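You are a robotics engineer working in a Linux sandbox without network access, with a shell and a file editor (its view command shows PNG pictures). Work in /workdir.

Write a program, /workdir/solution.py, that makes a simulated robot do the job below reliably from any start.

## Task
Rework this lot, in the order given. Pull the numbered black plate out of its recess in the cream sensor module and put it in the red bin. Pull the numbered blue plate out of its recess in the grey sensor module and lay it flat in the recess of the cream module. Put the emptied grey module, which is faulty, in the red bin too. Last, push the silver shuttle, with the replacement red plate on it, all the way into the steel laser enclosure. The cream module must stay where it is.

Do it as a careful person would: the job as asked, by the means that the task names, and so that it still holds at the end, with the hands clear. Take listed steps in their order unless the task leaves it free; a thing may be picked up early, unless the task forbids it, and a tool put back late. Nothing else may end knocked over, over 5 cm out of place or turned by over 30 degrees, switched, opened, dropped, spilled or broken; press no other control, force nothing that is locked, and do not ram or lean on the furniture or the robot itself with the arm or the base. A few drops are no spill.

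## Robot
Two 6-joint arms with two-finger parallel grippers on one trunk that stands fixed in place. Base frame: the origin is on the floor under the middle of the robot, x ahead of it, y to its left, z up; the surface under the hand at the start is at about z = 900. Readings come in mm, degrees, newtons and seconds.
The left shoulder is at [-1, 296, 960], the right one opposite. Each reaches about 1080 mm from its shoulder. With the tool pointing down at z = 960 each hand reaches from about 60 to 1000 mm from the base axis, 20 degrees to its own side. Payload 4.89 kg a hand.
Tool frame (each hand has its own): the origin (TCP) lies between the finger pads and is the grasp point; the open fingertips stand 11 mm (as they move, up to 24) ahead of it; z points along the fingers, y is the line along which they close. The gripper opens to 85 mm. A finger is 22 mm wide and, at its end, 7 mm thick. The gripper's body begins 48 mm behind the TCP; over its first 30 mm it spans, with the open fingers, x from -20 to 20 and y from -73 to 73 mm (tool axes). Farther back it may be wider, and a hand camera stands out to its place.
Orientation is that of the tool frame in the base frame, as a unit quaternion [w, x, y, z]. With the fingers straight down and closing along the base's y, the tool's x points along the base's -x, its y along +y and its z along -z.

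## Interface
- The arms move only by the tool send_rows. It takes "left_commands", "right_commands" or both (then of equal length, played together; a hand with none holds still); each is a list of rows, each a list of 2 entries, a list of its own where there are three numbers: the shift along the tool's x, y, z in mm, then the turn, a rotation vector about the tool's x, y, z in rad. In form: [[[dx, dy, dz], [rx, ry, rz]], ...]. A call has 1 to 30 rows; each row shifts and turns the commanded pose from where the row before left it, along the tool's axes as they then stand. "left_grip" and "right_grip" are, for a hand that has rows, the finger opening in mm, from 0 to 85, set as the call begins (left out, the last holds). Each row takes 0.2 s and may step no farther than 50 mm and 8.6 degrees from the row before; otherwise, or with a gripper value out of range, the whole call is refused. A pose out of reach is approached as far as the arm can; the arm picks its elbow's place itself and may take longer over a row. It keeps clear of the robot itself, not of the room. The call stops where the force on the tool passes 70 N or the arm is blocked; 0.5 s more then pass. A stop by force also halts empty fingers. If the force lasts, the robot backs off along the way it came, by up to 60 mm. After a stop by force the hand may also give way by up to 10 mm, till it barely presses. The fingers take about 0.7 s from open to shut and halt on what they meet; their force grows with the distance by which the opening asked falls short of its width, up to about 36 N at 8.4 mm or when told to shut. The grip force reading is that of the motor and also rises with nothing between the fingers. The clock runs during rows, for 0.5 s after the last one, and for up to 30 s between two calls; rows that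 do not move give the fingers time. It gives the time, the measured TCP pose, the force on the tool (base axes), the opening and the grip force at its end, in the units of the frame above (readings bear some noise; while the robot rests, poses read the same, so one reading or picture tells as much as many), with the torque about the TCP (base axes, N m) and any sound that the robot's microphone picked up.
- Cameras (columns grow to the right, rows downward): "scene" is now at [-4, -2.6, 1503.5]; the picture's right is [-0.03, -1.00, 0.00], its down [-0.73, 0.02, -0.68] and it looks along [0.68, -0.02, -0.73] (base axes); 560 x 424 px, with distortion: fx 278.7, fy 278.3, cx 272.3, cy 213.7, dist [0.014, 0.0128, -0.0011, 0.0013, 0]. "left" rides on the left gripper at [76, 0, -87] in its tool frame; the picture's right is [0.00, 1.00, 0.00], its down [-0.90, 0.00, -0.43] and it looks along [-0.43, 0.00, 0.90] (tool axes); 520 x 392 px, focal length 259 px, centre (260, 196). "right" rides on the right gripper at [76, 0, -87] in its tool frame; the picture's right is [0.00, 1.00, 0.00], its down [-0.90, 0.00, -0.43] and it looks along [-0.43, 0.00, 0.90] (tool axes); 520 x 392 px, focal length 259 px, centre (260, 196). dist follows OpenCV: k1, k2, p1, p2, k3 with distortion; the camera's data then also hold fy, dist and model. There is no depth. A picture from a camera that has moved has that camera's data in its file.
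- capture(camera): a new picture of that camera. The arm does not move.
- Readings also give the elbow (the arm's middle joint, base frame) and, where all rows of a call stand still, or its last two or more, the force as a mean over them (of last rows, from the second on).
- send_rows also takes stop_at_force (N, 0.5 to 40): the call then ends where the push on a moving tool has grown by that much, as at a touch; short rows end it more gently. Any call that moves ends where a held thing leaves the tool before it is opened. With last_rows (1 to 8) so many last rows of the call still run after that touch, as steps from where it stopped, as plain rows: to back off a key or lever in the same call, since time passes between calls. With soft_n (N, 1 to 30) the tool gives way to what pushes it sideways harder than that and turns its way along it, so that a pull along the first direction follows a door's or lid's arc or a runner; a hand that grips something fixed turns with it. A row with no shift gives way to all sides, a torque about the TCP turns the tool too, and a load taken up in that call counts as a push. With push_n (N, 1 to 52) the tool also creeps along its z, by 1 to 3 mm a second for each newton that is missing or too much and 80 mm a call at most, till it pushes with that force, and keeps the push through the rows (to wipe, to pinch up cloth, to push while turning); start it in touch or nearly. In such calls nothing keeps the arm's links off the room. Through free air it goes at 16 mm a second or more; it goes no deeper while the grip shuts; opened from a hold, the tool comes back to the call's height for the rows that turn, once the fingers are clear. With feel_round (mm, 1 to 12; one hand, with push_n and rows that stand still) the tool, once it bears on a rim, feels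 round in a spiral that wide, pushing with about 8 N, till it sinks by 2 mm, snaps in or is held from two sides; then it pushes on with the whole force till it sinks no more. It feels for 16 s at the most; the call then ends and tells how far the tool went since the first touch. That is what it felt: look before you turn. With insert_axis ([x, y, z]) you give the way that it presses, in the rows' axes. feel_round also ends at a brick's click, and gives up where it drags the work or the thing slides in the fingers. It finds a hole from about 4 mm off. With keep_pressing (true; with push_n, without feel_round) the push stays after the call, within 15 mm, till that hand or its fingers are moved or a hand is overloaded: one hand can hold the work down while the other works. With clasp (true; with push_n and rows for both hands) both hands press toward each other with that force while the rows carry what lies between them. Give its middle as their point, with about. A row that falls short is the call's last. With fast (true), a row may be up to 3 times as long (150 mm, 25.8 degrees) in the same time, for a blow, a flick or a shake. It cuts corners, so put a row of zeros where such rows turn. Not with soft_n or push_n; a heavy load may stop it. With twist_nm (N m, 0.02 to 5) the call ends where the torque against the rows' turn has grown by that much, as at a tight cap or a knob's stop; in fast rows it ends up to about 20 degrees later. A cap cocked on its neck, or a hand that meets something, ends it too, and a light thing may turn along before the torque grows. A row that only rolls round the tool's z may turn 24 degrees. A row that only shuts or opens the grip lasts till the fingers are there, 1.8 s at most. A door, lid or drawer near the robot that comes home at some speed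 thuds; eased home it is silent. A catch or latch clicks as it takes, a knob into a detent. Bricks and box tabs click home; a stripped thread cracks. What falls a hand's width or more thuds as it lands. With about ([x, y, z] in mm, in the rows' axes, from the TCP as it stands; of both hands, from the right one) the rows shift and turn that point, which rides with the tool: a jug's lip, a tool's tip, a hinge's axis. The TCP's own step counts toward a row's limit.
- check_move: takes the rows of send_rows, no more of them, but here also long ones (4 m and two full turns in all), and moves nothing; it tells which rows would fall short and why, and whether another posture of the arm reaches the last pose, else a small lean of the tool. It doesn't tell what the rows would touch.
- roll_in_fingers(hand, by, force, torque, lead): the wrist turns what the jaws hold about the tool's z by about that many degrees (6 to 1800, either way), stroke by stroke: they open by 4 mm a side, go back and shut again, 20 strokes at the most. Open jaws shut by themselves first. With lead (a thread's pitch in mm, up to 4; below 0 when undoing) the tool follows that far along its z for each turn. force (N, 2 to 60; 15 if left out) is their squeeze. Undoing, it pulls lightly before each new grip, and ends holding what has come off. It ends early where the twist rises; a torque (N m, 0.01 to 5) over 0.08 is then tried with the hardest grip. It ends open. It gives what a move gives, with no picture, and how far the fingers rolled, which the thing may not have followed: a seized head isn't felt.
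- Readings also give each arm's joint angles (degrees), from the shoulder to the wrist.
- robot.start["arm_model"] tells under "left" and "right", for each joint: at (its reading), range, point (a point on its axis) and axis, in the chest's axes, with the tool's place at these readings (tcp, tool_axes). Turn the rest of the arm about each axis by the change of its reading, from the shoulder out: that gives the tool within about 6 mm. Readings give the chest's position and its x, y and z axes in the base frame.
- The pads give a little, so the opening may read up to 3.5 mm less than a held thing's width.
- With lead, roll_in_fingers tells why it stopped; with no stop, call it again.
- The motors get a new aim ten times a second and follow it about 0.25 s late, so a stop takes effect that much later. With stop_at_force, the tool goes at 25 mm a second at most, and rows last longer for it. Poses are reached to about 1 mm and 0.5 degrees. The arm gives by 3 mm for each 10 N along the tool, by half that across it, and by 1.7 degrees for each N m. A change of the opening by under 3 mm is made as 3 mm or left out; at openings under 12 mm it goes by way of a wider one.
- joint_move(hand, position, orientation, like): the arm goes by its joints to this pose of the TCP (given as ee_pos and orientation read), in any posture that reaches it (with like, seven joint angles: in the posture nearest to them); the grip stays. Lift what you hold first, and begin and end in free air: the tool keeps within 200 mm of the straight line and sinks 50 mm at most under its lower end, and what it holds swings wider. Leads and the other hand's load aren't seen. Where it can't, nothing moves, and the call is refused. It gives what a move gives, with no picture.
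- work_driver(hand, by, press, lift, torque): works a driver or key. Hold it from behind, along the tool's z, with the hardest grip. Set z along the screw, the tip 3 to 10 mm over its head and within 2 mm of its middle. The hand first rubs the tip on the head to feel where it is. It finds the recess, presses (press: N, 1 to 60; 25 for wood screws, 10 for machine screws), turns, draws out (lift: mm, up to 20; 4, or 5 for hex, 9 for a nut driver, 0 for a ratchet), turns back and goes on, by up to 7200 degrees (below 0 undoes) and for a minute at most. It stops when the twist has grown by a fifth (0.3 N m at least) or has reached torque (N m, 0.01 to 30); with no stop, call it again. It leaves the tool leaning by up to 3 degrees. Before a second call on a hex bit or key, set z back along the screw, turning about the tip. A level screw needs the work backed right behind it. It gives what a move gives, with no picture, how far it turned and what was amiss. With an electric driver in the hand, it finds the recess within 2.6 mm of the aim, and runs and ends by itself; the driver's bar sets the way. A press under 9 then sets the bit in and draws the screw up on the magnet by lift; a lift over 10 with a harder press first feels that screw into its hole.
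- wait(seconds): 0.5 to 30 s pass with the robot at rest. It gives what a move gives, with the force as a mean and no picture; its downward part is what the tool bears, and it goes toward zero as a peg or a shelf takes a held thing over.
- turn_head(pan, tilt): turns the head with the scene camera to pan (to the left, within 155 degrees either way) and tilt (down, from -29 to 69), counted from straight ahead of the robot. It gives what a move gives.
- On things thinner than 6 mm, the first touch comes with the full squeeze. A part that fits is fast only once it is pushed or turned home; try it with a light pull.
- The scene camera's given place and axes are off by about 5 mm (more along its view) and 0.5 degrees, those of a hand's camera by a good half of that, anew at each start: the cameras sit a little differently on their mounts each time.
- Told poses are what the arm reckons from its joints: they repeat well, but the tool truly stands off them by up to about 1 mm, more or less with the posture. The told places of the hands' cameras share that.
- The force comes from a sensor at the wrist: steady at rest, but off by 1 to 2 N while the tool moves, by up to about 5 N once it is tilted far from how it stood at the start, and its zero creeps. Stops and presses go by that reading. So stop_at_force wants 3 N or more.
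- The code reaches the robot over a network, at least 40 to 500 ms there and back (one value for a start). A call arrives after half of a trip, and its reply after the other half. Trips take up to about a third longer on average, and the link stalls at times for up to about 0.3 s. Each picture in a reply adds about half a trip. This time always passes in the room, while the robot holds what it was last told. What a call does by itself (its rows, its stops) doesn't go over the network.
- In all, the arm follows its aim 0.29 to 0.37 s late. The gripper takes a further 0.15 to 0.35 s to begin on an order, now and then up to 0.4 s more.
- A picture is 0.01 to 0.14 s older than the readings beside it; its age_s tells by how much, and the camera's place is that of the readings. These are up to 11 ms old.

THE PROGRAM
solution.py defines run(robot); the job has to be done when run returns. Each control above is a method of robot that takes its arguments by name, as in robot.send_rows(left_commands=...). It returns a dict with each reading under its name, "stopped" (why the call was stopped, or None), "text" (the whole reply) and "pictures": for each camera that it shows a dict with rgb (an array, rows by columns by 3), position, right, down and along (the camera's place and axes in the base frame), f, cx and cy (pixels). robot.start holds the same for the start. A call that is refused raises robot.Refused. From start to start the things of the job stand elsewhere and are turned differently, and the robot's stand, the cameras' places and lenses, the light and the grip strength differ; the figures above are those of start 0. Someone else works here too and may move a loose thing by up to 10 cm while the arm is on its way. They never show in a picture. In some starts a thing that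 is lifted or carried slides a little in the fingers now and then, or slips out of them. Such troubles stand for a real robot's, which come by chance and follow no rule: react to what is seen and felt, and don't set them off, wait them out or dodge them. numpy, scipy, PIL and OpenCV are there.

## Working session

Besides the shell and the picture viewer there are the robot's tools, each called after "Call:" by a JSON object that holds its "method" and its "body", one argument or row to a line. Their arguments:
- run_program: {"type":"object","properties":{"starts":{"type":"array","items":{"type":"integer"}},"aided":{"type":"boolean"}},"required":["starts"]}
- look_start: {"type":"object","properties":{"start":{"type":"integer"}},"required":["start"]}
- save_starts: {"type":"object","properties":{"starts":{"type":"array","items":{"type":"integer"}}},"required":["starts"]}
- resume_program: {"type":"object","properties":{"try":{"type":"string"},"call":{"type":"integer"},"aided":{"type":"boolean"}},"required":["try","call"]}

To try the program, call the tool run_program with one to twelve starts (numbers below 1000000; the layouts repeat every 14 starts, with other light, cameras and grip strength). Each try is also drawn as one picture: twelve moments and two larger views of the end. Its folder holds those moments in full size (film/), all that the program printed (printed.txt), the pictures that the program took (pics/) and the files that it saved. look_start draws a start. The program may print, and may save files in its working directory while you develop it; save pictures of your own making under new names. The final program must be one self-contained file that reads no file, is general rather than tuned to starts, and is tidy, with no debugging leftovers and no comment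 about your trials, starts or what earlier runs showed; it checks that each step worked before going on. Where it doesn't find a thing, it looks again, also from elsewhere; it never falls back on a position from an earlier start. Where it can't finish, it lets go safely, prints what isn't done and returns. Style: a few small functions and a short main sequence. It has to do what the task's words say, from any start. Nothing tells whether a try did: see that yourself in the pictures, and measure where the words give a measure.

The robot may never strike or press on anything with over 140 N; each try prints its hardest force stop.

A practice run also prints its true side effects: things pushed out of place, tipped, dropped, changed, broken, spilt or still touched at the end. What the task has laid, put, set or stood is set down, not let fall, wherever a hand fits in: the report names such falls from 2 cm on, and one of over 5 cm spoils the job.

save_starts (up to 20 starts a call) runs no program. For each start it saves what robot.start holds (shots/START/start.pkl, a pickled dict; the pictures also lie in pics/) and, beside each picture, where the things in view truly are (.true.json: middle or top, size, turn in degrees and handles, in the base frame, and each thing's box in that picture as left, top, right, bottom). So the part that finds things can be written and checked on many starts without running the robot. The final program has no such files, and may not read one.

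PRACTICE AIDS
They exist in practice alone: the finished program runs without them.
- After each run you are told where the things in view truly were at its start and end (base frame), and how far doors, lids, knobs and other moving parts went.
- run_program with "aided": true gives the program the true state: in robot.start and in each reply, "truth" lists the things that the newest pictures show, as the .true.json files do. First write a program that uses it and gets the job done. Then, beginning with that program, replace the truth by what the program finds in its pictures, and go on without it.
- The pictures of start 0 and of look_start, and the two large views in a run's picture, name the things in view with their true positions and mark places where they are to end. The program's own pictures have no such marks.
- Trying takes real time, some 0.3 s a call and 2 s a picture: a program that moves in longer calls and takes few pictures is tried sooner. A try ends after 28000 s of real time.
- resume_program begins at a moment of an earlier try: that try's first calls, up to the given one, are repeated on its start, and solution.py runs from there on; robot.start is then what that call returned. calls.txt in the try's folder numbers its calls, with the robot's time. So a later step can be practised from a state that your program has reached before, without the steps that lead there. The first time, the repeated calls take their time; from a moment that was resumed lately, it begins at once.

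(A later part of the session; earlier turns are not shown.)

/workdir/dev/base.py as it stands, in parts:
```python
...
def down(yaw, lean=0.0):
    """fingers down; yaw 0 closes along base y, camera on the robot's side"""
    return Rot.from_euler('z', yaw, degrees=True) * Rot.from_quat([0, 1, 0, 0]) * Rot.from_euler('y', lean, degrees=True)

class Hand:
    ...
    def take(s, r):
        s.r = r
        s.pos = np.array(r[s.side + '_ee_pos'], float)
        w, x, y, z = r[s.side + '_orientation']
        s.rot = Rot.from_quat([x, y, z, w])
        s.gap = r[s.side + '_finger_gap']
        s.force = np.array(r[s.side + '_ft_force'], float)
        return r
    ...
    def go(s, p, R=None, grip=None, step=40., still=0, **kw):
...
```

```bash
cd /workdir; cat dev/base.py > solution.py; cat >> solution.py <<'EOF'

def run(robot):
    L, R = Hand(robot, 'left'), Hand(robot, 'right')
    log = open('log.txt', 'w')
    def show(tag, h=L, pic=None):
        s = f"{tag:8s} {h.pos} gap {h.gap} gf {h.r['left_gripper_force']} F {h.force} {'STOP' if h.r['stopped'] else ''}"
        extra = [l for l in h.r['text'].split('\n') if not l.startswith(('t:','left_','right_','chest','head','left joints','stopped in row'))]
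        if extra: s += str(extra)
        if pic:
            r = robot.capture(camera=pic)
            s += str([(t['name'][0], t.get('centre'), t.get('tilt')) for t in r['truth'] if t['name'] in ('marked plate','sensor module') and abs(t['centre'][0]-h.pos[0])<50])
        print(s, file=log, flush=True)
    x, y, top = 425, 201, 925
    R.go([425, -20, 1050], down(90, -50))
    R.go([425, 30, 990], down(90, -50))
    for width, press in [(43, 0), (40, 2)]:
        L.go([x, y, 1000], down(-90), grip=52)
        L.go([x, y, top + 27], down(-90), grip=52, still=3)
        L.go(L.cp + [x - L.pos[0], y - L.pos[1], 0], still=2); show('near')
        L.go(L.cp - [0, 0, 14], step=1.0, stop_at_force=3); show('touch')
        L.go(L.cp - [0, 0, press], still=3); show('press', pic='right')
        L.go(L.cp, still=5, grip=width); show(f'shut{width}', pic='right')
        for i in range(9):
            L.go(L.cp + [0, 0, 1.1], still=4); show('lift', pic='right')
        L.go(L.cp - [0, 0, 14], step=1.0, stop_at_force=3); show('touch')
        L.go(L.cp, still=4, grip=55); show('open', pic='left')
        L.go(L.cp + [0, 0, 10])
EOF
```

```text
(no output)
```

Call:
{"method": "run_program", "body": {
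  "starts": [0],
  "aided": true
}}

```text
start 0: the program ran to its end; ended at 75 s after 62 calls; force stops 0; side effects: none; picture: runs/005_start0/film.png
truly, at the start (base frame, mm): marked plate middle [425.0, 201.0, 923.0], turned -90.0 degrees; reject bin middle [748.0, 214.0, 945.0], turned -176.0 degrees; marked plate middle [590.0, -20.0, 925.0], turned -90.0 degrees; recess of the cream module top [425.0, 201.0, 922.0], turned -90.0 degrees; sensor module middle [590.0, -20.0, 913.0], turned -90.0 degrees; marking shuttle middle [611.0, -284.0, 948.0], slid to 150.0 (shut 0.0, open 150.0); sensor module middle [425.0, 201.0, 911.0], turned -90.0 degrees; laser shutter middle [614.0, -381.0, 1098.0], slid to 99.2 (shut 0.0, open 100.0); blank plate middle [610.0, -320.0, 955.0], turned -90.0 degrees
truly, at the end (base frame, mm): marked plate middle [425.0, 202.0, 923.0], turned -90.0 degrees; reject bin middle [748.0, 214.0, 945.0], turned -176.0 degrees; marked plate middle [590.0, -20.0, 925.0], turned -90.0 degrees; recess of the cream module top [425.0, 201.0, 922.0], turned -90.0 degrees; sensor module middle [590.0, -20.0, 913.0], turned -90.0 degrees; marking shuttle middle [611.0, -284.0, 948.0], slid to 150.0 (shut 0.0, open 150.0); sensor module middle [425.0, 201.0, 911.0], turned -90.0 degrees; left lid screw of the cream module middle [425.0, 265.0, 928.0], turned to 0.0 degrees (shut 0.0, open 1800.0); right lid screw of the cream module middle [425.0, 137.0, 928.0], turned to 0.0 degrees (shut 0.0, open 1800.0); blue slotted tray middle [597.0, 517.0, 930.0], turned -90.0 degrees; blank plate middle [610.0, -320.0, 955.0], turned -90.0 degrees; black feed box middle [679.0, 537.0, 935.0], turned -90.0 degrees
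truly, parts that move: marking shuttle slides from 0 (shut) to 150 (open) mm: 150 at the start, 150 to 150 on the way, 150 at the end; laser shutter slides from 0 (shut) to 100 (open) mm: 99.2 at the start, 99.2 to 99.2 on the way, 99.2 at the end; right lid screw of the cream module turns from 0 (shut) to 1800 (open) degrees: 0 at the start, 0 to 0 on the way, 0 at the end; left lid screw of the cream module turns from 0 (shut) to 1800 (open) degrees: 0 at the start, 0 to 0 on the way, 0 at the end
```

```bash
cd /workdir; cat $(ls -d runs/* | tail -1)/log.txt | cut -c1-170 | sed 's/\.0,/,/g; s/\.0]/]/g'
```

```text
near     [425.  201.6 951.8] gap 52.4 gf 0.0 F [0.  0.8 1.2] 
touch    [425.3 200.9 942.2] gap 52.4 gf 0.2 F [-0.7  0.2  0.8] STOP
press    [425.3 200.9 942.2] gap 52.4 gf 0.1 F [-0.8  0.3  1.2] [('m', [425, 201, 923], 0), ('s', [425, 201, 911], 0)]
shut43   [425.3 200.7 942.9] gap 50.0 gf 21.2 F [-0.1  0.2  2.5] [('m', [425, 201, 923], 0), ('s', [425, 201, 911], 0)]
lift     [425.3 200.7 943. ] gap 50.0 gf 21.1 F [ 0.3  0.2 -0.2] [('m', [425, 201, 923], 0), ('s', [425, 201, 911], 0)]
lift     [425.1 200.9 943.9] gap 50.0 gf 20.3 F [ 0.   0.4 -0.6] [('m', [425, 201, 924], 0), ('s', [425, 201, 911], 0)]
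lift     [425.2 200.7 944.7] gap 50.0 gf 20.1 F [-0.2  0.2 -0.3] [('m', [425, 201, 924], 0), ('s', [425, 201, 911], 0)]
lift     [425.2 200.7 946.7] gap 50.0 gf 19.9 F [-0.6  0.6 -0.8] [('m', [425, 201, 926], 0), ('s', [425, 201, 911], 0)]
lift     [425.2 200.6 947.3] gap 50.0 gf 20.1 F [-0.5  0.2 -0.9] [('m', [425, 201, 927], 0), ('s', [425, 201, 911], 0)]
lift     [425.3 200.8 948.3] gap 50.0 gf 19.7 F [-0.6  0.4 -0.7] [('m', [425, 201, 928], 0), ('s', [425, 201, 911], 0)]
lift     [425.5 200.7 949.3] gap 50.0 gf 19.8 F [-0.3  0.6 -0.5] [('m', [425, 201, 929], 0), ('s', [425, 201, 911], 0)]
lift     [425.3 200.7 950.8] gap 50.0 gf 19.8 F [-0.1  0.5 -0.2] [('m', [425, 201, 930], 0), ('s', [425, 201, 911], 0)]
lift     [425.4 200.9 951.4] gap 50.0 gf 19.9 F [0.1 0.6 0.1] [('m', [425, 201, 931], 0), ('s', [425, 201, 911], 0)]
touch    [425.1 200.4 947.6] gap 40.0 gf 0.2 F [0.7 0.2 3.6] STOP
open     [425.3 200.4 947.2] gap 54.8 gf 0.1 F [0.1 0.1 0. ] [('m', [424, 201, 923], 0), ('s', [425, 201, 911], 0)]
near     [425.3 201.2 948.2] gap 51.6 gf 0.0 F [0.2 0.3 0.2] 
touch    [424.6 201.1 942.2] gap 52.0 gf 0.3 F [-0.1  0.1  0.8] STOP
press    [424.7 201.  942. ] gap 52.0 gf 1.2 F [-0.7  0.5  5.4] [('m', [424, 201, 923], 0), ('s', [425, 201, 911], 0)]
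shut40   [424.7 200.9 942.8] gap 50.0 gf 29.6 F [-0.8  0.2  8.4] [('m', [424, 201, 923], 0), ('s', [425, 201, 911], 0)]
lift     [424.7 200.8 942.8] gap 50.0 gf 29.5 F [-1.8  0.6  6. ] [('m', [424, 201, 923], 0), ('s', [425, 201, 911], 0)]
lift     [424.8 200.8 942.9] gap 50.0 gf 29.8 F [-1.5  0.3  3.4] [('m', [424, 201, 923], 0), ('s', [425, 201, 911], 0)]
lift     [424.8 200.8 942.9] gap 50.0 gf 29.6 F [-0.5 -0.2  0.7] [('m', [425, 201, 924], 0), ('s', [425, 201, 911], 0)]
lift     [424.8 201.  944.9] gap 50.0 gf 34.8 F [-0.1  0.5  0.5] [('m', [425, 201, 925], 0), ('s', [425, 201, 911], 0)]
lift     [424.6 200.9 945.7] gap 50.0 gf 35.6 F [ 0.1  0.2 -0.1] [('m', [425, 201, 925], 0), ('s', [425, 201, 911], 0)]
lift     [424.8 201.2 946.6] gap 50.0 gf 35.4 F [-0.1 -0.1 -0.1] [('m', [425, 201, 926], 0), ('s', [425, 201, 911], 0)]
lift     [424.7 201.1 947.4] gap 50.0 gf 34.8 F [ 0.2  0.7 -0.2] [('m', [425, 201, 927], 0), ('s', [425, 201, 911], 0)]
lift     [424.8 201.1 948.9] gap 50.0 gf 35.3 F [ 0.   0.8 -0.4] [('m', [425, 201, 929], 0), ('s', [425, 201, 911], 0)]
lift     [424.7 200.9 949.5] gap 50.0 gf 35.5 F [ 0.   1.  -0.5] [('m', [425, 201, 929], 0), ('s', [425, 201, 911], 0)]
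touch    [425.  201.9 943.7] gap 50.0 gf 34.7 F [ 0.7 -0.1  0.8] STOP
open     [425.  201.8 943.7] gap 55.6 gf 0.0 F [0.5 0.1 1.1] [('m', [425, 202, 923], 0), ('s', [425, 201, 911], 0)]
```

```bash
cd /workdir; python3 -c "
from PIL import Image
import glob
f=sorted(glob.glob('runs/005_start0/pics/*right.png'))[1:]
print(len(f))
M=Image.new('RGB',(1560,800))
M.paste(Image.open(f[1]),(0,0))
M.paste(Image.open(f[10]),(0,400))
for i,k in enumerate([1,10,12,21]):
    M.paste(Image.open(f[k]).crop((195,90,325,190)).resize((520,400),Image.BICUBIC),(520+(i%2)*520,(i//2)*400))
M.save('/tmp/a.png')"
```

```text
22
```

View /tmp/a.png

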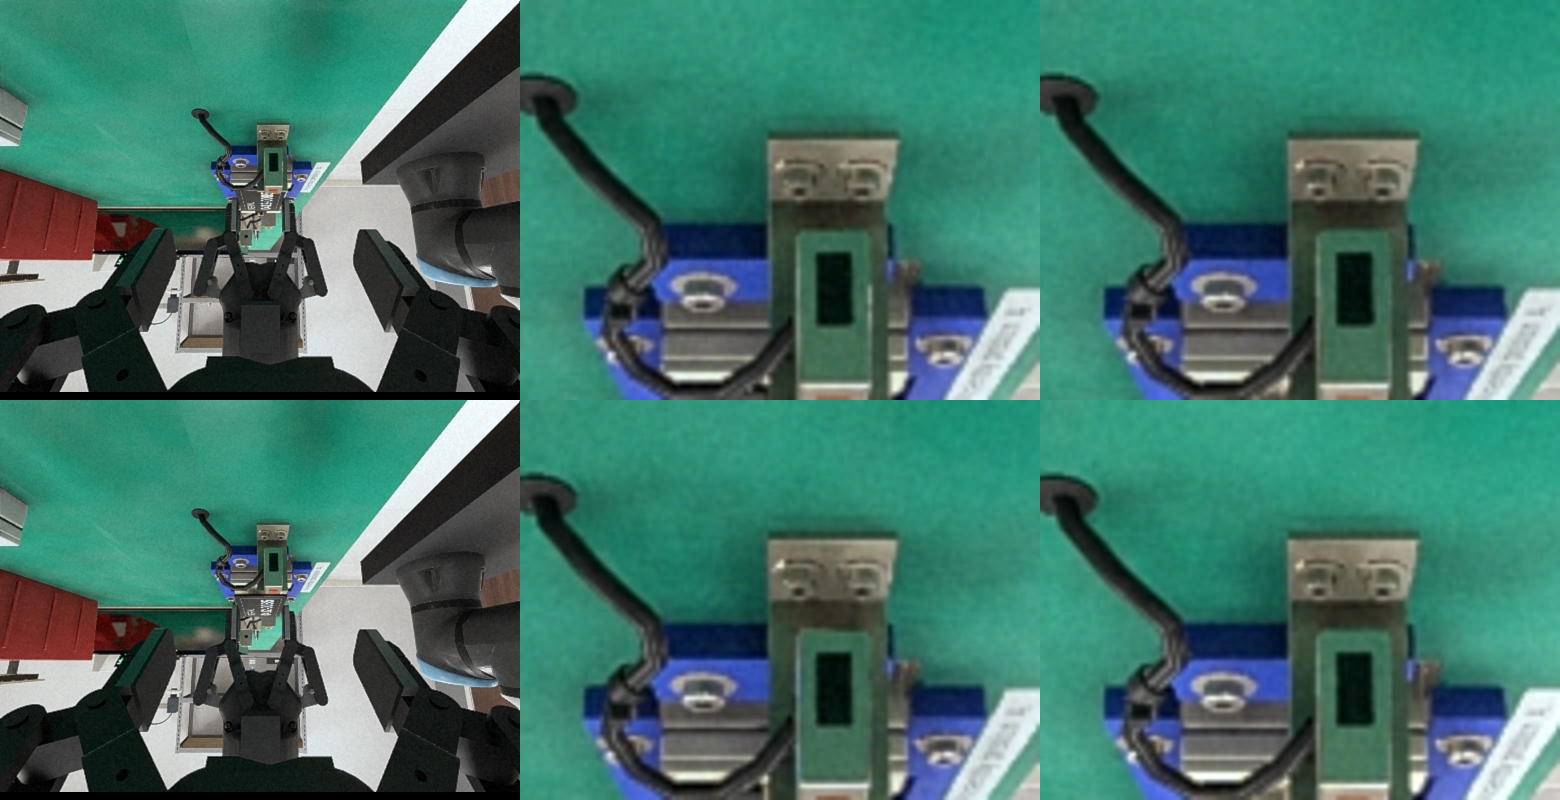

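```bash
cd /workdir; cat dev/base.py > solution.py; cat >> solution.py <<'EOF'

def run(robot):
    L, R = Hand(robot, 'left'), Hand(robot, 'right')
    log = open('log.txt', 'w')
    def st():
        return f"z {L.pos[2]} gap {L.gap} gf {L.r['left_gripper_force']} Fz {L.force[2]}"
    def P(*a): print(*a, file=log, flush=True)
    T = robot.start['truth']
    x, y, _ = [t for t in T if t['name'].startswith('recess')][0]['top']
    def seat():
        L.go([x, y, 952], down(90), grip=52, still=3)
        L.go(L.cp + [x - L.pos[0], y - L.pos[1], 0], still=2)
        L.go(L.cp - [0, 0, 14], step=1.5, stop_at_force=3)
    L.go([x, y, 1000], down(90), grip=52)
    for width, press in [(47, 1), (44, 1), (40, 1), (47, 5), (44, 5), (40, 5), (0, 5)]:
        seat(); s = f'w{width} p{press} touch {L.pos[2]} |'
        if L.pos[2] > 943.5:
            L.go(L.cp + [0, 0, 5], grip=66, still=2); L.go([x, y, 937], still=2); L.go(L.cp, grip=55, still=3); L.go(L.cp + [0, 0, 15])
            seat(); s += f' again {L.pos[2]} |'
        L.go(L.cp - [0, 0, press], still=3)
        L.go(L.cp, still=5, grip=width); s += st()
        for k in range(3):
            L.go([x, y, 950], step=5)
            L.take(robot.wait(seconds=[0.5, 5, 5][k]))
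            if L.gap < 49: s += ' | LOST'; break
            L.go(L.cp - [0, 0, 14], step=1.5, stop_at_force=3); s += f' | {L.pos[2]} {L.gap} {L.force[2]}'
        L.go(L.cp, still=3, grip=55)
        L.go(L.cp + [0, 0, 10])
        P(s)
    for h in [1, 1.5, 2, 2.5, 3]:
        seat()
        if L.pos[2] > 943.5:
            L.go(L.cp + [0, 0, 5], grip=66, still=2); L.go([x, y, 937], still=2); L.go(L.cp, grip=55, still=3); L.go(L.cp + [0, 0, 15])
            seat()
        z = L.pos[2]
        L.go(L.cp + [0, 0, 5]); L.go(L.cp + [0, 0, h - 5], still=3); s = f'scan touch {z} at {L.pos[2]} |'
        L.go(L.cp, still=5, grip=48); s += st()
        L.go(L.cp, still=5, grip=44); s += ' | ' + st()
        L.go(L.cp, still=5, grip=40); s += ' | ' + st()
        L.go(L.cp, still=3, grip=55)
        L.go(L.cp + [0, 0, 10])
        P(s)
EOF
```

```text
(no output)
```

Call:
{"method": "run_program", "body": {
  "starts": [0,1,6],
  "aided": true
}}

```text
start 0: the program ran to its end; ended at 316 s after 169 calls; force stops 0; side effects: none; picture: runs/006_start0/film.png
truly, at the start (base frame, mm): marked plate middle [425.0, 201.0, 923.0], turned -90.0 degrees; reject bin middle [748.0, 214.0, 945.0], turned -176.0 degrees; marked plate middle [590.0, -20.0, 925.0], turned -90.0 degrees; recess of the cream module top [425.0, 201.0, 922.0], turned -90.0 degrees; sensor module middle [590.0, -20.0, 913.0], turned -90.0 degrees; marking shuttle middle [611.0, -284.0, 948.0], slid to 150.0 (shut 0.0, open 150.0); sensor module middle [425.0, 201.0, 911.0], turned -90.0 degrees; laser shutter middle [614.0, -381.0, 1098.0], slid to 99.2 (shut 0.0, open 100.0); blank plate middle [610.0, -320.0, 955.0], turned -90.0 degrees
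truly, at the end (base frame, mm): marked plate middle [425.0, 200.0, 923.0], turned -90.0 degrees; reject bin middle [748.0, 214.0, 945.0], turned -176.0 degrees; marked plate middle [590.0, -20.0, 925.0], turned -90.0 degrees; recess of the cream module top [425.0, 200.0, 922.0], turned -89.0 degrees; sensor module middle [590.0, -20.0, 913.0], turned -90.0 degrees; marking shuttle middle [611.0, -284.0, 948.0], slid to 150.0 (shut 0.0, open 150.0); sensor module middle [425.0, 200.0, 911.0], turned -89.0 degrees; blue slotted tray middle [597.0, 517.0, 930.0], turned -90.0 degrees; laser shutter middle [614.0, -381.0, 1098.0], slid to 99.2 (shut 0.0, open 100.0); black feed box middle [679.0, 537.0, 935.0], turned -90.0 degrees; blank plate middle [610.0, -320.0, 955.0], turned -90.0 degrees
truly, parts that move: marking shuttle slides from 0 (shut) to 150 (open) mm: 150 at the start, 150 to 150 on the way, 150 at the end; laser shutter slides from 0 (shut) to 100 (open) mm: 99.2 at the start, 99.2 to 99.2 on the way, 99.2 at the end

start 1: the program ran to its end; ended at 288 s after 156 calls; force stops 0; side effects: none; picture: runs/006_start1/film.png
truly, at the start (base frame, mm): marked plate middle [425.0, 251.0, 923.0], turned -90.0 degrees; reject bin middle [756.0, 272.0, 945.0], turned -64.0 degrees; marked plate middle [590.0, 30.0, 925.0], turned -90.0 degrees; recess of the cream module top [425.0, 251.0, 922.0], turned -90.0 degrees; sensor module middle [590.0, 30.0, 913.0], turned -90.0 degrees; marking shuttle middle [611.0, -234.0, 948.0], slid to 150.0 (shut 0.0, open 150.0); sensor module middle [425.0, 251.0, 911.0], turned -90.0 degrees; laser shutter middle [614.0, -331.0, 1098.0], slid to 99.2 (shut 0.0, open 100.0); blank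 plate middle [610.0, -270.0, 955.0], turned -90.0 degrees; right lid screw of the cream module middle [425.0, 187.0, 928.0], turned to 0.0 degrees (shut 0.0, open 1800.0)
truly, at the end (base frame, mm): marked plate middle [422.0, 251.0, 923.0], turned -90.0 degrees; reject bin middle [756.0, 272.0, 945.0], turned -64.0 degrees; marked plate middle [590.0, 30.0, 925.0], turned -90.0 degrees; recess of the cream module top [425.0, 250.0, 922.0], turned -90.0 degrees; sensor module middle [590.0, 30.0, 913.0], turned -90.0 degrees; marking shuttle middle [611.0, -234.0, 948.0], slid to 150.0 (shut 0.0, open 150.0); sensor module middle [425.0, 250.0, 911.0], turned -90.0 degrees; right lid screw of the cream module middle [425.0, 186.0, 928.0], turned to 0.0 degrees (shut 0.0, open 1800.0); laser shutter middle [614.0, -331.0, 1098.0], slid to 99.2 (shut 0.0, open 100.0); blank plate middle [610.0, -270.0, 955.0], turned -90.0 degrees; blue slotted tray middle [597.0, 567.0, 930.0], turned -90.0 degrees; black feed box middle [679.0, 587.0, 935.0], turned -90.0 degrees
truly, parts that move: marking shuttle slides from 0 (shut) to 150 (open) mm: 150 at the start, 150 to 150 on the way, 150 at the end; laser shutter slides from 0 (shut) to 100 (open) mm: 99.2 at the start, 99.2 to 99.2 on the way, 99.2 at the end; right lid screw of the cream module turns from 0 (shut) to 1800 (open) degrees: 0 at the start, 0 to 0 on the way, 0 at the end

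start 6: the program ran to its end; ended at 262 s after 163 calls; force stops 0; side effects: none; picture: runs/006_start6/film.png
truly, at the start (base frame, mm): marked plate middle [475.0, 201.0, 923.0], turned -90.0 degrees; reject bin middle [807.0, 261.0, 945.0], turned 88.0 degrees; marked plate middle [640.0, -20.0, 925.0], turned -90.0 degrees; recess of the cream module top [475.0, 201.0, 922.0], turned -90.0 degrees; sensor module middle [640.0, -20.0, 913.0], turned -90.0 degrees; marking shuttle middle [661.0, -284.0, 948.0], slid to 150.0 (shut 0.0, open 150.0); sensor module middle [475.0, 201.0, 911.0], turned -90.0 degrees; laser shutter middle [664.0, -381.0, 1098.0], slid to 99.2 (shut 0.0, open 100.0); blank plate middle [660.0, -320.0, 955.0], turned -90.0 degrees
truly, at the end (base frame, mm): marked plate middle [472.0, 203.0, 923.0], turned -90.0 degrees; reject bin middle [807.0, 261.0, 945.0], turned 88.0 degrees; marked plate middle [640.0, -20.0, 925.0], turned -90.0 degrees; recess of the cream module top [474.0, 201.0, 922.0], turned -90.0 degrees; sensor module middle [640.0, -20.0, 913.0], turned -90.0 degrees; marking shuttle middle [661.0, -284.0, 948.0], slid to 150.0 (shut 0.0, open 150.0); sensor module middle [474.0, 201.0, 911.0], turned -90.0 degrees; laser shutter middle [664.0, -381.0, 1098.0], slid to 99.2 (shut 0.0, open 100.0); blue slotted tray middle [647.0, 517.0, 930.0], turned -90.0 degrees; blank plate middle [660.0, -320.0, 955.0], turned -90.0 degrees; black feed box middle [729.0, 537.0, 935.0], turned -90.0 degrees
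truly, parts that move: marking shuttle slides from 0 (shut) to 150 (open) mm: 150 at the start, 150 to 150 on the way, 150 at the end; laser shutter slides from 0 (shut) to 100 (open) mm: 99.2 at the start, 99.2 to 99.2 on the way, 99.2 at the end
```

```bash
cd /workdir; for d in $(ls -d runs/* | tail -3); do echo $d; cat $d/log.txt; done
```

```text
runs/006_start0
w47 p1 touch 941.8 |z 942.9 gap 50.0 gf 11.4 Fz 6.2 | LOST
w44 p1 touch 941.7 |z 943.0 gap 50.0 gf 21.0 Fz 6.2 | 944.0 50.0 0.9 | 943.7 50.0 0.8 | LOST
w40 p1 touch 945.5 | again 943.9 |z 943.0 gap 50.0 gf 30.4 Fz 1.3 | LOST
w47 p5 touch 945.5 | again 942.3 |z 942.7 gap 50.0 gf 9.9 Fz 13.4 | LOST
w44 p5 touch 942.6 |z 942.7 gap 50.0 gf 19.6 Fz 13.3 | LOST
w40 p5 touch 945.4 | again 945.0 |z 946.4 gap 41.6 gf 4.5 Fz 17.5 | LOST
w0 p5 touch 945.3 | again 945.0 |z 948.1 gap 0.0 gf 25.9 Fz 20.6 | LOST
scan touch 937.4 at 938.0 |z 938.0 gap 56.8 gf 34.0 Fz -0.6 | z 938.2 gap 56.8 gf 34.0 Fz 0.4 | z 938.2 gap 56.8 gf 34.1 Fz 0.5
scan touch 938.4 at 938.3 |z 938.9 gap 56.8 gf 33.5 Fz 0.3 | z 938.9 gap 56.8 gf 33.7 Fz 0.3 | z 938.9 gap 56.8 gf 34.0 Fz 0.2
scan touch 944.7 at 946.7 |z 946.7 gap 48.4 gf 0.0 Fz 0.2 | z 946.7 gap 44.4 gf 0.1 Fz 0.7 | z 947.1 gap 40.8 gf 0.2 Fz 1.5
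scan touch 942.3 at 944.5 |z 945.7 gap 48.0 gf 0.2 Fz 2.5 | z 946.8 gap 44.0 gf 0.1 Fz 5.5 | z 947.3 gap 40.4 gf 1.9 Fz 6.7
scan touch 942.1 at 945.5 |z 945.9 gap 48.0 gf 0.2 Fz 1.3 | z 946.3 gap 44.0 gf 0.5 Fz 4.5 | z 947.1 gap 40.4 gf 0.2 Fz 5.3
runs/006_start1
w47 p1 touch 942.3 |z 942.7 gap 49.9 gf 16.2 Fz 5.8 | LOST
w44 p1 touch 944.6 | again 945.3 |z 946.4 gap 43.9 gf 0.9 Fz 7.4 | LOST
w40 p1 touch 942.2 |z 943.0 gap 49.9 gf 40.0 Fz 5.4 | 943.2 49.9 0.8 | 943.3 49.9 0.3 | 943.3 49.9 0.6
w47 p5 touch 942.5 |z 942.9 gap 49.9 gf 16.5 Fz 13.6 | LOST
w44 p5 touch 945.4 | again 945.2 |z 946.5 gap 43.6 gf 5.2 Fz 17.0 | LOST
w40 p5 touch 941.8 |z 936.7 gap 54.0 gf 42.9 Fz 2.9 | 936.8 54.0 0.3 | 937.0 54.0 -1.4 | 936.8 54.0 -1.6
w0 p5 touch 942.3 |z 937.4 gap 54.0 gf 43.8 Fz -0.4 | 937.5 54.0 -1.4 | 937.6 54.0 -1.4 | 937.6 54.0 -1.9
scan touch 942.0 at 943.1 |z 943.2 gap 49.9 gf 6.4 Fz 0.4 | z 943.3 gap 49.9 gf 36.7 Fz 0.8 | z 943.3 gap 49.9 gf 36.0 Fz 0.9
scan touch 942.1 at 943.4 |z 943.5 gap 49.9 gf 6.8 Fz 0.4 | z 947.1 gap 44.4 gf 0.0 Fz 0.3 | z 947.3 gap 40.4 gf 0.0 Fz 0.4
scan touch 941.9 at 944.0 |z 945.4 gap 48.4 gf 0.4 Fz 3.6 | z 946.5 gap 44.4 gf 0.2 Fz 6.8 | z 947.3 gap 38.9 gf 2.7 Fz 9.8
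scan touch 941.9 at 944.2 |z 945.0 gap 48.8 gf 0.4 Fz 2.9 | z 946.5 gap 43.9 gf 0.7 Fz 6.1 | z 947.2 gap 38.4 gf 1.7 Fz 8.3
scan touch 942.4 at 945.3 |z 945.7 gap 48.4 gf 0.3 Fz 1.6 | z 946.8 gap 44.4 gf 0.5 Fz 3.2 | z 947.1 gap 40.0 gf 0.8 Fz 5.9
runs/006_start6
w47 p1 touch 942.2 |z 942.7 gap 50.0 gf 8.9 Fz 5.8 | LOST
w44 p1 touch 942.4 |z 942.9 gap 50.0 gf 18.2 Fz 6.2 | LOST
w40 p1 touch 945.2 | again 945.1 |z 947.5 gap 38.8 gf 2.1 Fz 7.8 | LOST
w47 p5 touch 941.9 |z 942.9 gap 50.0 gf 9.2 Fz 14.2 | LOST
w44 p5 touch 942.3 |z 942.8 gap 50.0 gf 18.5 Fz 12.2 | LOST
w40 p5 touch 945.3 | again 945.7 |z 946.9 gap 40.2 gf 4.5 Fz 14.5 | LOST
w0 p5 touch 942.2 |z 943.0 gap 50.0 gf 30.3 Fz 14.4 | LOST
scan touch 945.1 at 946.3 |z 946.3 gap 48.3 gf 0.0 Fz -1.1 | z 946.7 gap 44.8 gf 0.8 Fz 0.1 | z 947.4 gap 39.9 gf 0.3 Fz 3.5
scan touch 945.5 at 947.1 |z 947.1 gap 47.9 gf 0.1 Fz -0.3 | z 947.1 gap 44.1 gf 0.1 Fz -0.7 | z 947.4 gap 39.5 gf 0.1 Fz 0.1
scan touch 945.3 at 947.4 |z 947.4 gap 47.9 gf 0.1 Fz 0.0 | z 947.5 gap 44.1 gf 0.1 Fz -0.3 | z 947.5 gap 39.9 gf 0.1 Fz 0.1
scan touch 945.4 at 948.1 |z 948.1 gap 47.9 gf 0.0 Fz -0.2 | z 948.1 gap 44.1 gf 0.1 Fz -0.2 | z 948.1 gap 39.9 gf 0.0 Fz -0.2
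scan touch 945.4 at 948.3 |z 948.3 gap 47.9 gf 0.1 Fz -1.5 | z 948.4 gap 44.1 gf 0.1 Fz -1.8 | z 948.4 gap 39.9 gf 0.0 Fz -1.8
```

```bash
cd /workdir; cat >> dev/base.py <<'EOF'

def ext(gap):
    return np.sqrt(57.15**2 - (gap / 2 - 5.2)**2) - 32.2
EOF
cat dev/base.py > solution.py; cat >> solution.py <<'EOF'

def run(robot):
    L, R = Hand(robot, 'left'), Hand(robot, 'right')
    log = open('log.txt', 'w')
    def P(*a): print(*a, file=log, flush=True)
    def truth(c):
        T = robot.capture(camera='left')['truth']
        g = lambda n: min([t for t in T if t['name'] == n], key=lambda t: np.hypot(*(np.array(t['centre'][:2]) - c[:2])))
        return g('marked plate'), g('sensor module')
    T = robot.start['truth']
    mods = sorted([t['centre'] for t in T if t['name'] == 'sensor module'])
    mods = sorted(set(map(tuple, mods)))
    if len(mods) == 1: mods.append((mods[0][0] + 165, mods[0][1] - 221, 913))
    for c in mods:
      c = np.array(c, float)
      L.go([c[0], c[1], 1000], down(90), grip=60)
      for al, w, hs in [(6, 47, 0.5), (6, 45, -0.5), (8, 46, 1.0)]:
        pl, mo = truth(c)
        c = np.array(mo['centre'], float); lid = c[2] + 10.5; c[2] = 0
        off = pl['centre'][0] - c[0]
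        u = np.array([1., 0, 0])
        def pose(s, z, a, gap):
            Rr = Rot.from_rotvec(np.radians(a) * np.cross([0, 0, 1], u)) * down(90)
            mid = c + u * s + [0, 0, z - gap / 2 * abs(np.sin(np.radians(a)))]
            return mid - Rr.apply([0, 0, ext(gap)]), Rr
        def tips():
            t = sorted([L.pos + L.rot.apply([0, k * L.gap / 2, ext(L.gap)]) for k in (-1, 1)], key=lambda p: p @ u)
            return [((p - c) @ u, p[2] - lid) for p in t]
        def show(tag, pic=True):
            s = f"{tag:7s} B/A {np.round(tips(),1).tolist()} gap {L.gap} gf {L.r['left_gripper_force']} F {L.force} {'STOP' if L.r['stopped'] else ''}"
            if pic:
                p, m = truth(c)
                s += f" P {p['centre'][0]-c[0]:.0f} {p['centre'][2]-lid-1.5:.0f} t{p['tilt']} M {m['centre'][0]-c[0]:.0f}"
            P(s)
        P('---', al, w, hs, off)
        L.go(*pose(10 + off, lid + 9, al, 60), grip=60, still=2)
        L.go(L.cp - [0, 0, 12], step=1.5, stop_at_force=3)
        lid = lid + tips()[0][1] - 3
        L.go(*pose(10 + off, lid + 6, al, 60)); L.go(*pose(2 + min(off, 0), lid + 6, al, 60))
        L.go(*pose(2 + min(off, 0), lid + 1, al, 60), still=2)
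        L.go(*pose(5, lid + 1, al, 53), grip=53, still=2)
        L.go(*pose(5, lid - 1, al, 50), still=2)
        L.go(L.cp, grip=w, still=3); show('shut')
        L.go(*pose(5, lid + hs, 0, 50), still=1); show('level')
        L.go(*pose(-5, lid + hs, 0, 50), step=5, still=1); show('shift')
        L.go(*pose(-5, lid - 1, -al, 50), still=3); show('rock')
        L.go(L.cp, grip=40, still=3)
        L.go(*pose(0, lid + 30, 0, 50), step=10); L.take(robot.wait(seconds=5)); show('up')
        L.go(*pose(0, lid + 8, 0, 50), step=10)
        L.go(L.cp - [0, 0, 12], step=1.5, stop_at_force=3); show('down')
        L.go(L.cp, grip=54, still=3); show('open')
        L.go(L.cp + [0, 0, 30])
      L.go(L.cp + [0, 0, 50])
EOF
```

```text
(no output)
```

Call:
{"method": "run_program", "body": {
  "starts": [6],
  "aided": true
}}

```text
start 6: the program ran to its end; ended at 208 s after 160 calls; force stops 0; side effects: none; picture: runs/007_start6/film.png
truly, at the start (base frame, mm): marked plate middle [475.0, 201.0, 923.0], turned -90.0 degrees; reject bin middle [807.0, 261.0, 945.0], turned 88.0 degrees; marked plate middle [640.0, -20.0, 925.0], turned -90.0 degrees; recess of the cream module top [475.0, 201.0, 922.0], turned -90.0 degrees; sensor module middle [640.0, -20.0, 913.0], turned -90.0 degrees; marking shuttle middle [661.0, -284.0, 948.0], slid to 150.0 (shut 0.0, open 150.0); sensor module middle [475.0, 201.0, 911.0], turned -90.0 degrees; laser shutter middle [664.0, -381.0, 1098.0], slid to 99.2 (shut 0.0, open 100.0); blank plate middle [660.0, -320.0, 955.0], turned -90.0 degrees
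truly, at the end (base frame, mm): marked plate middle [467.0, 201.0, 923.0], turned -89.0 degrees; reject bin middle [807.0, 261.0, 945.0], turned 88.0 degrees; marked plate middle [589.0, -21.0, 901.0], turned -90.0 degrees; recess of the cream module top [476.0, 201.0, 922.0], turned -90.0 degrees; sensor module middle [641.0, -20.0, 913.0], turned -90.0 degrees; marking shuttle middle [661.0, -284.0, 948.0], slid to 150.0 (shut 0.0, open 150.0); sensor module middle [476.0, 201.0, 911.0], turned -90.0 degrees; right lid screw of the grey module middle [642.0, -84.0, 930.0], turned to 0.0 degrees (shut 0.0, open 1800.0); left lid screw of the grey module middle [641.0, 44.0, 930.0], turned to 0.0 degrees (shut 0.0, open 1800.0); blank plate middle [660.0, -320.0, 955.0], turned -90.0 degrees; electric screwdriver middle [925.0, -69.0, 1102.0], turned -90.0 degrees; laser shutter middle [664.0, -381.0, 1098.0], slid to 99.2 (shut 0.0, open 100.0)
truly, parts that move: marking shuttle slides from 0 (shut) to 150 (open) mm: 150 at the start, 150 to 150 on the way, 150 at the end; laser shutter slides from 0 (shut) to 100 (open) mm: 99.2 at the start, 99.2 to 99.2 on the way, 99.2 at the end; right lid screw of the cream module turns from 0 (shut) to 1800 (open) degrees: 0 at the start, 0 to 0 on the way, 0 at the end; left lid screw of the cream module turns from 0 (shut) to 1800 (open) degrees: 0 at the start, 0 to 0 on the way, 0 at the end; right lid screw of the grey module turns from 0 (shut) to 1800 (open) degrees: 0 at the start, 0 to 0 on the way, 0 at the end; left lid screw of the grey module turns from 0 (shut) to 1800 (open) degrees: 0 at the start, 0 to 0 on the way, 0 at the end
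```

```bash
cd /workdir; for d in $(ls -d runs/* | tail -1); do echo $d; cat $d/log.txt; done
```

```text
runs/007_start6
--- 6 47 0.5 0.0
shut    B/A [[-18.4, 2.3], [29.6, -2.9]] gap 48.3 gf 4.7 F [-1.5  0.   8.3]  P 5 1 t1 M 0
level   B/A [[-19.1, 2.8], [28.8, 2.7]] gap 47.9 gf 4.4 F [ 1.3 -2.   6. ]  P 4 3 t7 M 0
shift   B/A [[-28.1, 2.5], [19.8, 2.4]] gap 47.9 gf 4.1 F [ 0.6 -0.2  5.5]  P -5 3 t7 M 0
rock    B/A [[-29.6, 1.4], [19.4, 6.2]] gap 49.3 gf 7.2 F [-3.1 -1.  16.6]  P -6 5 t13 M 0
up      B/A [[-20.4, 26.8], [18.8, 27.2]] gap 39.2 gf 0.0 F [-0.1  0.8 -1.5]  P -10 0 t0 M 0
down    B/A [[-19.9, 3.1], [19.3, 3.1]] gap 39.2 gf 0.1 F [0.5 0.1 0.3] STOP P -10 0 t0 M 0
open    B/A [[-27.3, 5.6], [26.6, 5.6]] gap 53.9 gf 0.1 F [ 0.7 -0.1 -0.3]  P -10 0 t0 M 0
--- 6 45 -0.5 -10.0
shut    B/A [[-18.1, 2.0], [28.1, -3.3]] gap 46.5 gf 3.8 F [-3.   0.5 10.2]  P -4 -0 t0 M 0
level   B/A [[-17.8, 2.2], [28.0, 1.8]] gap 45.8 gf 1.7 F [-1.3  1.2  8.6]  P -4 -0 t0 M 0
shift   B/A [[-27.2, 1.0], [18.6, 1.0]] gap 45.8 gf 0.9 F [ 1.8 -0.3  4.4]  P -8 -0 t0 M 0
rock    B/A [[-29.2, -1.8], [18.1, 3.1]] gap 47.6 gf 5.1 F [-2.9  0.3 12.3]  P -5 -0 t0 M 0
up      B/A [[-21.7, 18.9], [17.5, 20.0]] gap 39.2 gf 0.0 F [ 0.2 -1.  -1.6]  P -3 -0 t0 M 0
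down    B/A [[-19.0, 2.8], [20.2, 2.9]] gap 39.2 gf 0.1 F [-1.4  0.4  0.7] STOP P -3 -0 t0 M 0
open    B/A [[-26.5, 5.4], [27.7, 5.5]] gap 54.2 gf 0.0 F [-1.   0.5  0.2]  P -3 -0 t0 M 0
--- 8 46 1.0 -3.0
shut    B/A [[-19.1, 2.4], [28.0, -4.4]] gap 47.6 gf 4.9 F [-0.9  0.1  8. ]  P 4 1 t1 M 0
level   B/A [[-19.0, 2.8], [27.9, 2.8]] gap 46.9 gf 2.7 F [-0.5  1.1  4.5]  P 3 4 t9 M 0
shift   B/A [[-28.5, 2.6], [18.4, 2.7]] gap 46.9 gf 2.1 F [ 1.  -0.6  3.6]  P -7 4 t9 M 0
rock    B/A [[-28.2, -6.9], [17.8, 0.0]] gap 46.5 gf 2.0 F [0.3 0.4 2.4] STOP P -27 6 t90 M 1
up      B/A [[-20.5, 28.6], [19.7, 28.5]] gap 40.2 gf 0.0 F [ 0.3 -0.3 -1.8]  P -8 0 t0 M 1
down    B/A [[-20.2, 3.5], [20.0, 3.4]] gap 40.2 gf 0.6 F [0.2 0.7 0.8] STOP P -8 0 t0 M 1
open    B/A [[-27.2, 5.9], [27.0, 5.7]] gap 54.2 gf 0.1 F [0.  0.7 0.1]  P -8 0 t0 M 1
--- 6 47 0.5 0.0
shut    B/A [[-20.0, -0.0], [29.8, -5.4]] gap 50.0 gf 8.5 F [-0.6  0.1  1.3]  P 5 0 t0 M 0
level   B/A [[-19.6, 0.7], [30.4, 0.7]] gap 50.0 gf 8.1 F [ 0.1 -0.2 -0.8]  P 5 4 t7 M 0
shift   B/A [[-29.5, 0.7], [20.5, 0.7]] gap 50.0 gf 8.6 F [ 0.2 -0.2 -0.4]  P -5 3 t7 M 0
rock    B/A [[-29.7, -4.7], [20.0, 0.8]] gap 50.0 gf 8.7 F [ 0.1 -0.7  3.2]  P -6 3 t7 M 0
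up      B/A [[-25.3, 30.3], [24.7, 30.5]] gap 50.0 gf 29.2 F [-0.1 -0.5 -1.3]  P 0 35 t1 M 0
down    B/A [[-25.2, 0.4], [24.8, 0.6]] gap 50.0 gf 29.0 F [0.2 0.1 0.9] STOP P 0 6 t1 M 0
open    B/A [[-27.0, 1.1], [26.5, 1.3]] gap 53.5 gf 0.1 F [ 0.2  0.1 -0.2]  P 0 0 t0 M 0
--- 6 45 -0.5 0.0
shut    B/A [[-17.5, 2.4], [29.1, -2.9]] gap 46.9 gf 5.4 F [0.4 0.3 8.2]  P 5 1 t1 M 0
level   B/A [[-17.6, 2.8], [28.9, 2.6]] gap 46.5 gf 4.1 F [ 2.  -0.4  6.4]  P 4 4 t7 M 0
shift   B/A [[-27.1, 2.4], [19.4, 2.4]] gap 46.5 gf 3.7 F [ 1.9 -0.9  7.5]  P -5 3 t7 M -1
rock    B/A [[-27.7, 1.8], [18.9, 6.5]] gap 46.9 gf 6.7 F [-0.3 -0.5 16.8]  P -6 5 t13 M 0
up      B/A [[-20.0, 26.0], [19.5, 26.3]] gap 39.5 gf 0.0 F [-0.5  0.3 -1. ]  P -10 0 t0 M 0
down    B/A [[-20.0, 3.1], [19.5, 3.0]] gap 39.5 gf 0.3 F [0.  0.2 0.5] STOP P -10 0 t0 M 0
open    B/A [[-27.4, 5.7], [26.8, 5.6]] gap 54.2 gf 0.0 F [0.  0.4 0. ]  P -10 0 t0 M 0
--- 8 46 1.0 -10.0
shut    B/A [[-23.6, 4.8], [33.4, -3.9]] gap 57.7 gf 28.3 F [-2.9  0.5  8.9]  P -23 4 t61 M 6
level   B/A [[-19.0, 8.1], [30.3, 8.0]] gap 49.3 gf 8.7 F [ 0.6  0.4 14. ]  P -20 7 t16 M 5
shift   B/A [[-23.8, 8.3], [25.5, 9.0]] gap 49.3 gf 9.4 F [10.5 -0.8 13.8]  P -25 7 t17 M 0
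rock    B/A [[-28.9, 6.9], [22.7, 14.2]] gap 52.1 gf 15.3 F [ 2.   1.5 26.7]  P -28 6 t23 M -3
up      B/A [[-20.3, 28.0], [20.6, 28.2]] gap 40.9 gf 0.0 F [-0.2  0.  -1.3]  P -51 -18 t0 M 1
down    B/A [[-20.2, 5.8], [20.7, 6.0]] gap 40.9 gf 0.4 F [-0.1  0.5  1. ] STOP P -51 -18 t0 M 1
open    B/A [[-26.5, 7.8], [27.0, 8.1]] gap 53.5 gf 0.1 F [-0.2  0.7  0.3]  P -51 -18 t0 M 1
```

```bash
cd /workdir; cat dev/base.py > solution.py; cat >> solution.py <<'EOF'

def run(robot):
    L, R = Hand(robot, 'left'), Hand(robot, 'right')
    log = open('log.txt', 'w')
    def P(*a): print(*a, file=log, flush=True)
    def truth(c):
        T = robot.capture(camera='left')['truth']
        g = lambda n: min([t for t in T if t['name'] == n], key=lambda t: np.hypot(*(np.array(t['centre'][:2]) - c[:2])))
        return g('marked plate'), g('sensor module')
    T = robot.start['truth']
    mods = sorted([t['centre'] for t in T if t['name'] == 'sensor module'])
    mods = sorted(set(map(tuple, mods)))
    if len(mods) == 1: mods.append((mods[0][0] + 165, mods[0][1] - 221, 913))
    for c in mods:
      c = np.array(c, float)
      L.go([c[0], c[1], 1000], down(90), grip=56)
      for al, w, hs in [(6, 47, 0.3), (6, 44, 0.3), (6, 40, 0.3), (6, 46, -0.7), (6, 46, 1.2)]:
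        pl, mo = truth(c)
        c = np.array(mo['centre'], float); lid = c[2] + 10.5; c[2] = 0
        off = pl['centre'][0] - c[0]
        if abs(off) > 15: break
        u = np.array([1., 0, 0])
        def pose(s, z, a, gap):
            Rr = Rot.from_rotvec(np.radians(a) * np.cross([0, 0, 1], u)) * down(90)
            mid = c + u * s + [0, 0, z - gap / 2 * abs(np.sin(np.radians(a)))]
            return mid - Rr.apply([0, 0, ext(gap)]), Rr
        def tips():
            t = sorted([L.pos + L.rot.apply([0, k * L.gap / 2, ext(L.gap)]) for k in (-1, 1)], key=lambda p: p @ u)
            return [((p - c) @ u, p[2] - lid) for p in t]
        out = [f'a{al} w{w} h{hs} off{off}']
        def show(tag, pic=False):
            s = f"{tag} {tips()[0][0]:.1f},{tips()[0][1]:.1f} g{L.gap} F{L.force[0]},{L.force[2]}"
            if pic:
                p, m = truth(c)
                s += f" P{p['centre'][0]-c[0]:.0f},{p['centre'][2]-lid-1.5:.0f},t{p['tilt']} M{m['centre'][0]-c[0]:.0f}"
            out.append(s)
        s0 = 12 + max(off, 0)
        L.go(*pose(s0, lid + 8, al, 56), grip=56, still=2)
        L.go(L.cp - [0, 0, 12], step=1.5, stop_at_force=3)
        lid = lid + tips()[0][1] - 3
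        L.go(*pose(s0, lid + 2, al, 56))
        L.go(*pose(s0 + 5.5 - off, lid + 2, al, 56), step=3, still=1); show('drag', True)
        L.go(*pose(s0 + 5.5 - off, lid + 6, al, 56)); L.go(*pose(5, lid + 5, al, 56), still=1)
        L.go(L.cp - [0, 0, 9], step=1.5, stop_at_force=3); show('seat')
        lid = lid + tips()[0][1]
        L.go(L.cp, grip=w, still=3); show('shut')
        L.go(*pose(5, lid - 0.7, 0, 50), still=0)
        L.go(*pose(4, lid + hs, 0, 50), still=0); show('lev')
        L.go(*pose(-4.5, lid + hs, 0, 50), step=5, still=1); show('sh')
        if L.gap > 49.2:
            L.go(*pose(-4.5, lid - 1, -al, 50), still=3); show('rock')
            L.go(L.cp, grip=40, still=3)
            L.go(*pose(0, lid + 12, 0, 50), step=10); L.take(robot.wait(seconds=3)); show('up', True)
            L.go(*pose(0, lid + 5, 0, 50), step=10)
            L.go(L.cp - [0, 0, 12], step=1.5, stop_at_force=3)
        L.go(L.cp, grip=55, still=3); show('open', True)
        L.go(L.cp + [0, 0, 30])
        P(' | '.join(out))
      L.go(L.cp + [0, 0, 50])
EOF
```

```text
(no output)
```

Call:
{"method": "run_program", "body": {
  "starts": [6,0],
  "aided": true
}}

```text
start 6: the program ran to its end; ended at 287 s after 227 calls; force stops 0; side effects: none; picture: runs/008_start6/film.png
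truly, at the start (base frame, mm): marked plate middle [475.0, 201.0, 923.0], turned -90.0 degrees; reject bin middle [807.0, 261.0, 945.0], turned 88.0 degrees; marked plate middle [640.0, -20.0, 925.0], turned -90.0 degrees; recess of the cream module top [475.0, 201.0, 922.0], turned -90.0 degrees; sensor module middle [640.0, -20.0, 913.0], turned -90.0 degrees; marking shuttle middle [661.0, -284.0, 948.0], slid to 150.0 (shut 0.0, open 150.0); sensor module middle [475.0, 201.0, 911.0], turned -90.0 degrees; laser shutter middle [664.0, -381.0, 1098.0], slid to 99.2 (shut 0.0, open 100.0); blank plate middle [660.0, -320.0, 955.0], turned -90.0 degrees
truly, at the end (base frame, mm): marked plate middle [475.0, 200.0, 923.0], turned -90.0 degrees; reject bin middle [807.0, 261.0, 945.0], turned 88.0 degrees; marked plate middle [634.0, -19.0, 925.0], turned -90.0 degrees; recess of the cream module top [475.0, 201.0, 922.0], turned -90.0 degrees; sensor module middle [641.0, -20.0, 913.0], turned -90.0 degrees; marking shuttle middle [661.0, -284.0, 948.0], slid to 150.0 (shut 0.0, open 150.0); sensor module middle [475.0, 201.0, 911.0], turned -90.0 degrees; left lid screw of the grey module middle [641.0, 44.0, 930.0], turned to 0.0 degrees (shut 0.0, open 1800.0); right lid screw of the grey module middle [641.0, -84.0, 930.0], turned to 0.0 degrees (shut 0.0, open 1800.0); right lid screw of the cream module middle [475.0, 137.0, 928.0], turned to 0.0 degrees (shut 0.0, open 1800.0); blank plate middle [660.0, -320.0, 955.0], turned -90.0 degrees; electric screwdriver middle [925.0, -69.0, 1102.0], turned -90.0 degrees; laser shutter middle [664.0, -381.0, 1098.0], slid to 99.2 (shut 0.0, open 100.0)
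truly, parts that move: marking shuttle slides from 0 (shut) to 150 (open) mm: 150 at the start, 150 to 150 on the way, 150 at the end; laser shutter slides from 0 (shut) to 100 (open) mm: 99.2 at the start, 99.2 to 99.2 on the way, 99.2 at the end; right lid screw of the cream module turns from 0 (shut) to 1800 (open) degrees: 0 at the start, 0 to 0 on the way, 0 at the end; left lid screw of the cream module turns from 0 (shut) to 1800 (open) degrees: 0 at the start, 0 to 0 on the way, 0 at the end; right lid screw of the grey module turns from 0 (shut) to 1800 (open) degrees: 0 at the start, 0 to 0 on the way, 0 at the end; left lid screw of the grey module turns from 0 (shut) to 1800 (open) degrees: 0 at the start, 0 to 0 on the way, 0 at the end

start 0: the program ran to its end; ended at 301 s after 234 calls; force stops 0; side effects: none; picture: runs/008_start0/film.png
truly, at the start (base frame, mm): marked plate middle [425.0, 201.0, 923.0], turned -90.0 degrees; reject bin middle [748.0, 214.0, 945.0], turned -176.0 degrees; marked plate middle [590.0, -20.0, 925.0], turned -90.0 degrees; recess of the cream module top [425.0, 201.0, 922.0], turned -90.0 degrees; sensor module middle [590.0, -20.0, 913.0], turned -90.0 degrees; marking shuttle middle [611.0, -284.0, 948.0], slid to 150.0 (shut 0.0, open 150.0); sensor module middle [425.0, 201.0, 911.0], turned -90.0 degrees; laser shutter middle [614.0, -381.0, 1098.0], slid to 99.2 (shut 0.0, open 100.0); blank plate middle [610.0, -320.0, 955.0], turned -90.0 degrees
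truly, at the end (base frame, mm): marked plate middle [425.0, 197.0, 925.0], turned -90.0 degrees; reject bin middle [748.0, 214.0, 945.0], turned -176.0 degrees; marked plate middle [591.0, -21.0, 925.0], turned -90.0 degrees; recess of the cream module top [425.0, 200.0, 922.0], turned -90.0 degrees; sensor module middle [591.0, -20.0, 913.0], turned -90.0 degrees; marking shuttle middle [611.0, -284.0, 948.0], slid to 150.0 (shut 0.0, open 150.0); sensor module middle [425.0, 200.0, 911.0], turned -90.0 degrees; left lid screw of the grey module middle [591.0, 44.0, 930.0], turned to 0.0 degrees (shut 0.0, open 1800.0); right lid screw of the grey module middle [591.0, -84.0, 930.0], turned to 0.0 degrees (shut 0.0, open 1800.0); blank plate middle [610.0, -320.0, 955.0], turned -90.0 degrees; electric screwdriver middle [875.0, -69.0, 1102.0], turned -90.0 degrees; laser shutter middle [614.0, -381.0, 1098.0], slid to 99.2 (shut 0.0, open 100.0)
truly, parts that move: marking shuttle slides from 0 (shut) to 150 (open) mm: 150 at the start, 150 to 150 on the way, 150 at the end; laser shutter slides from 0 (shut) to 100 (open) mm: 99.2 at the start, 99.2 to 99.2 on the way, 99.2 at the end; left lid screw of the cream module turns from 0 (shut) to 1800 (open) degrees: 0 at the start, 0 to 0 on the way, 0 at the end; right lid screw of the cream module turns from 0 (shut) to 1800 (open) degrees: 0 at the start, 0 to 0 on the way, 0 at the end; left lid screw of the grey module turns from 0 (shut) to 1800 (open) degrees: 0 at the start, 0 to 0 on the way, 0 at the end; right lid screw of the grey module turns from 0 (shut) to 1800 (open) degrees: 0 at the start, 0 to 0 on the way, 0 at the end
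```

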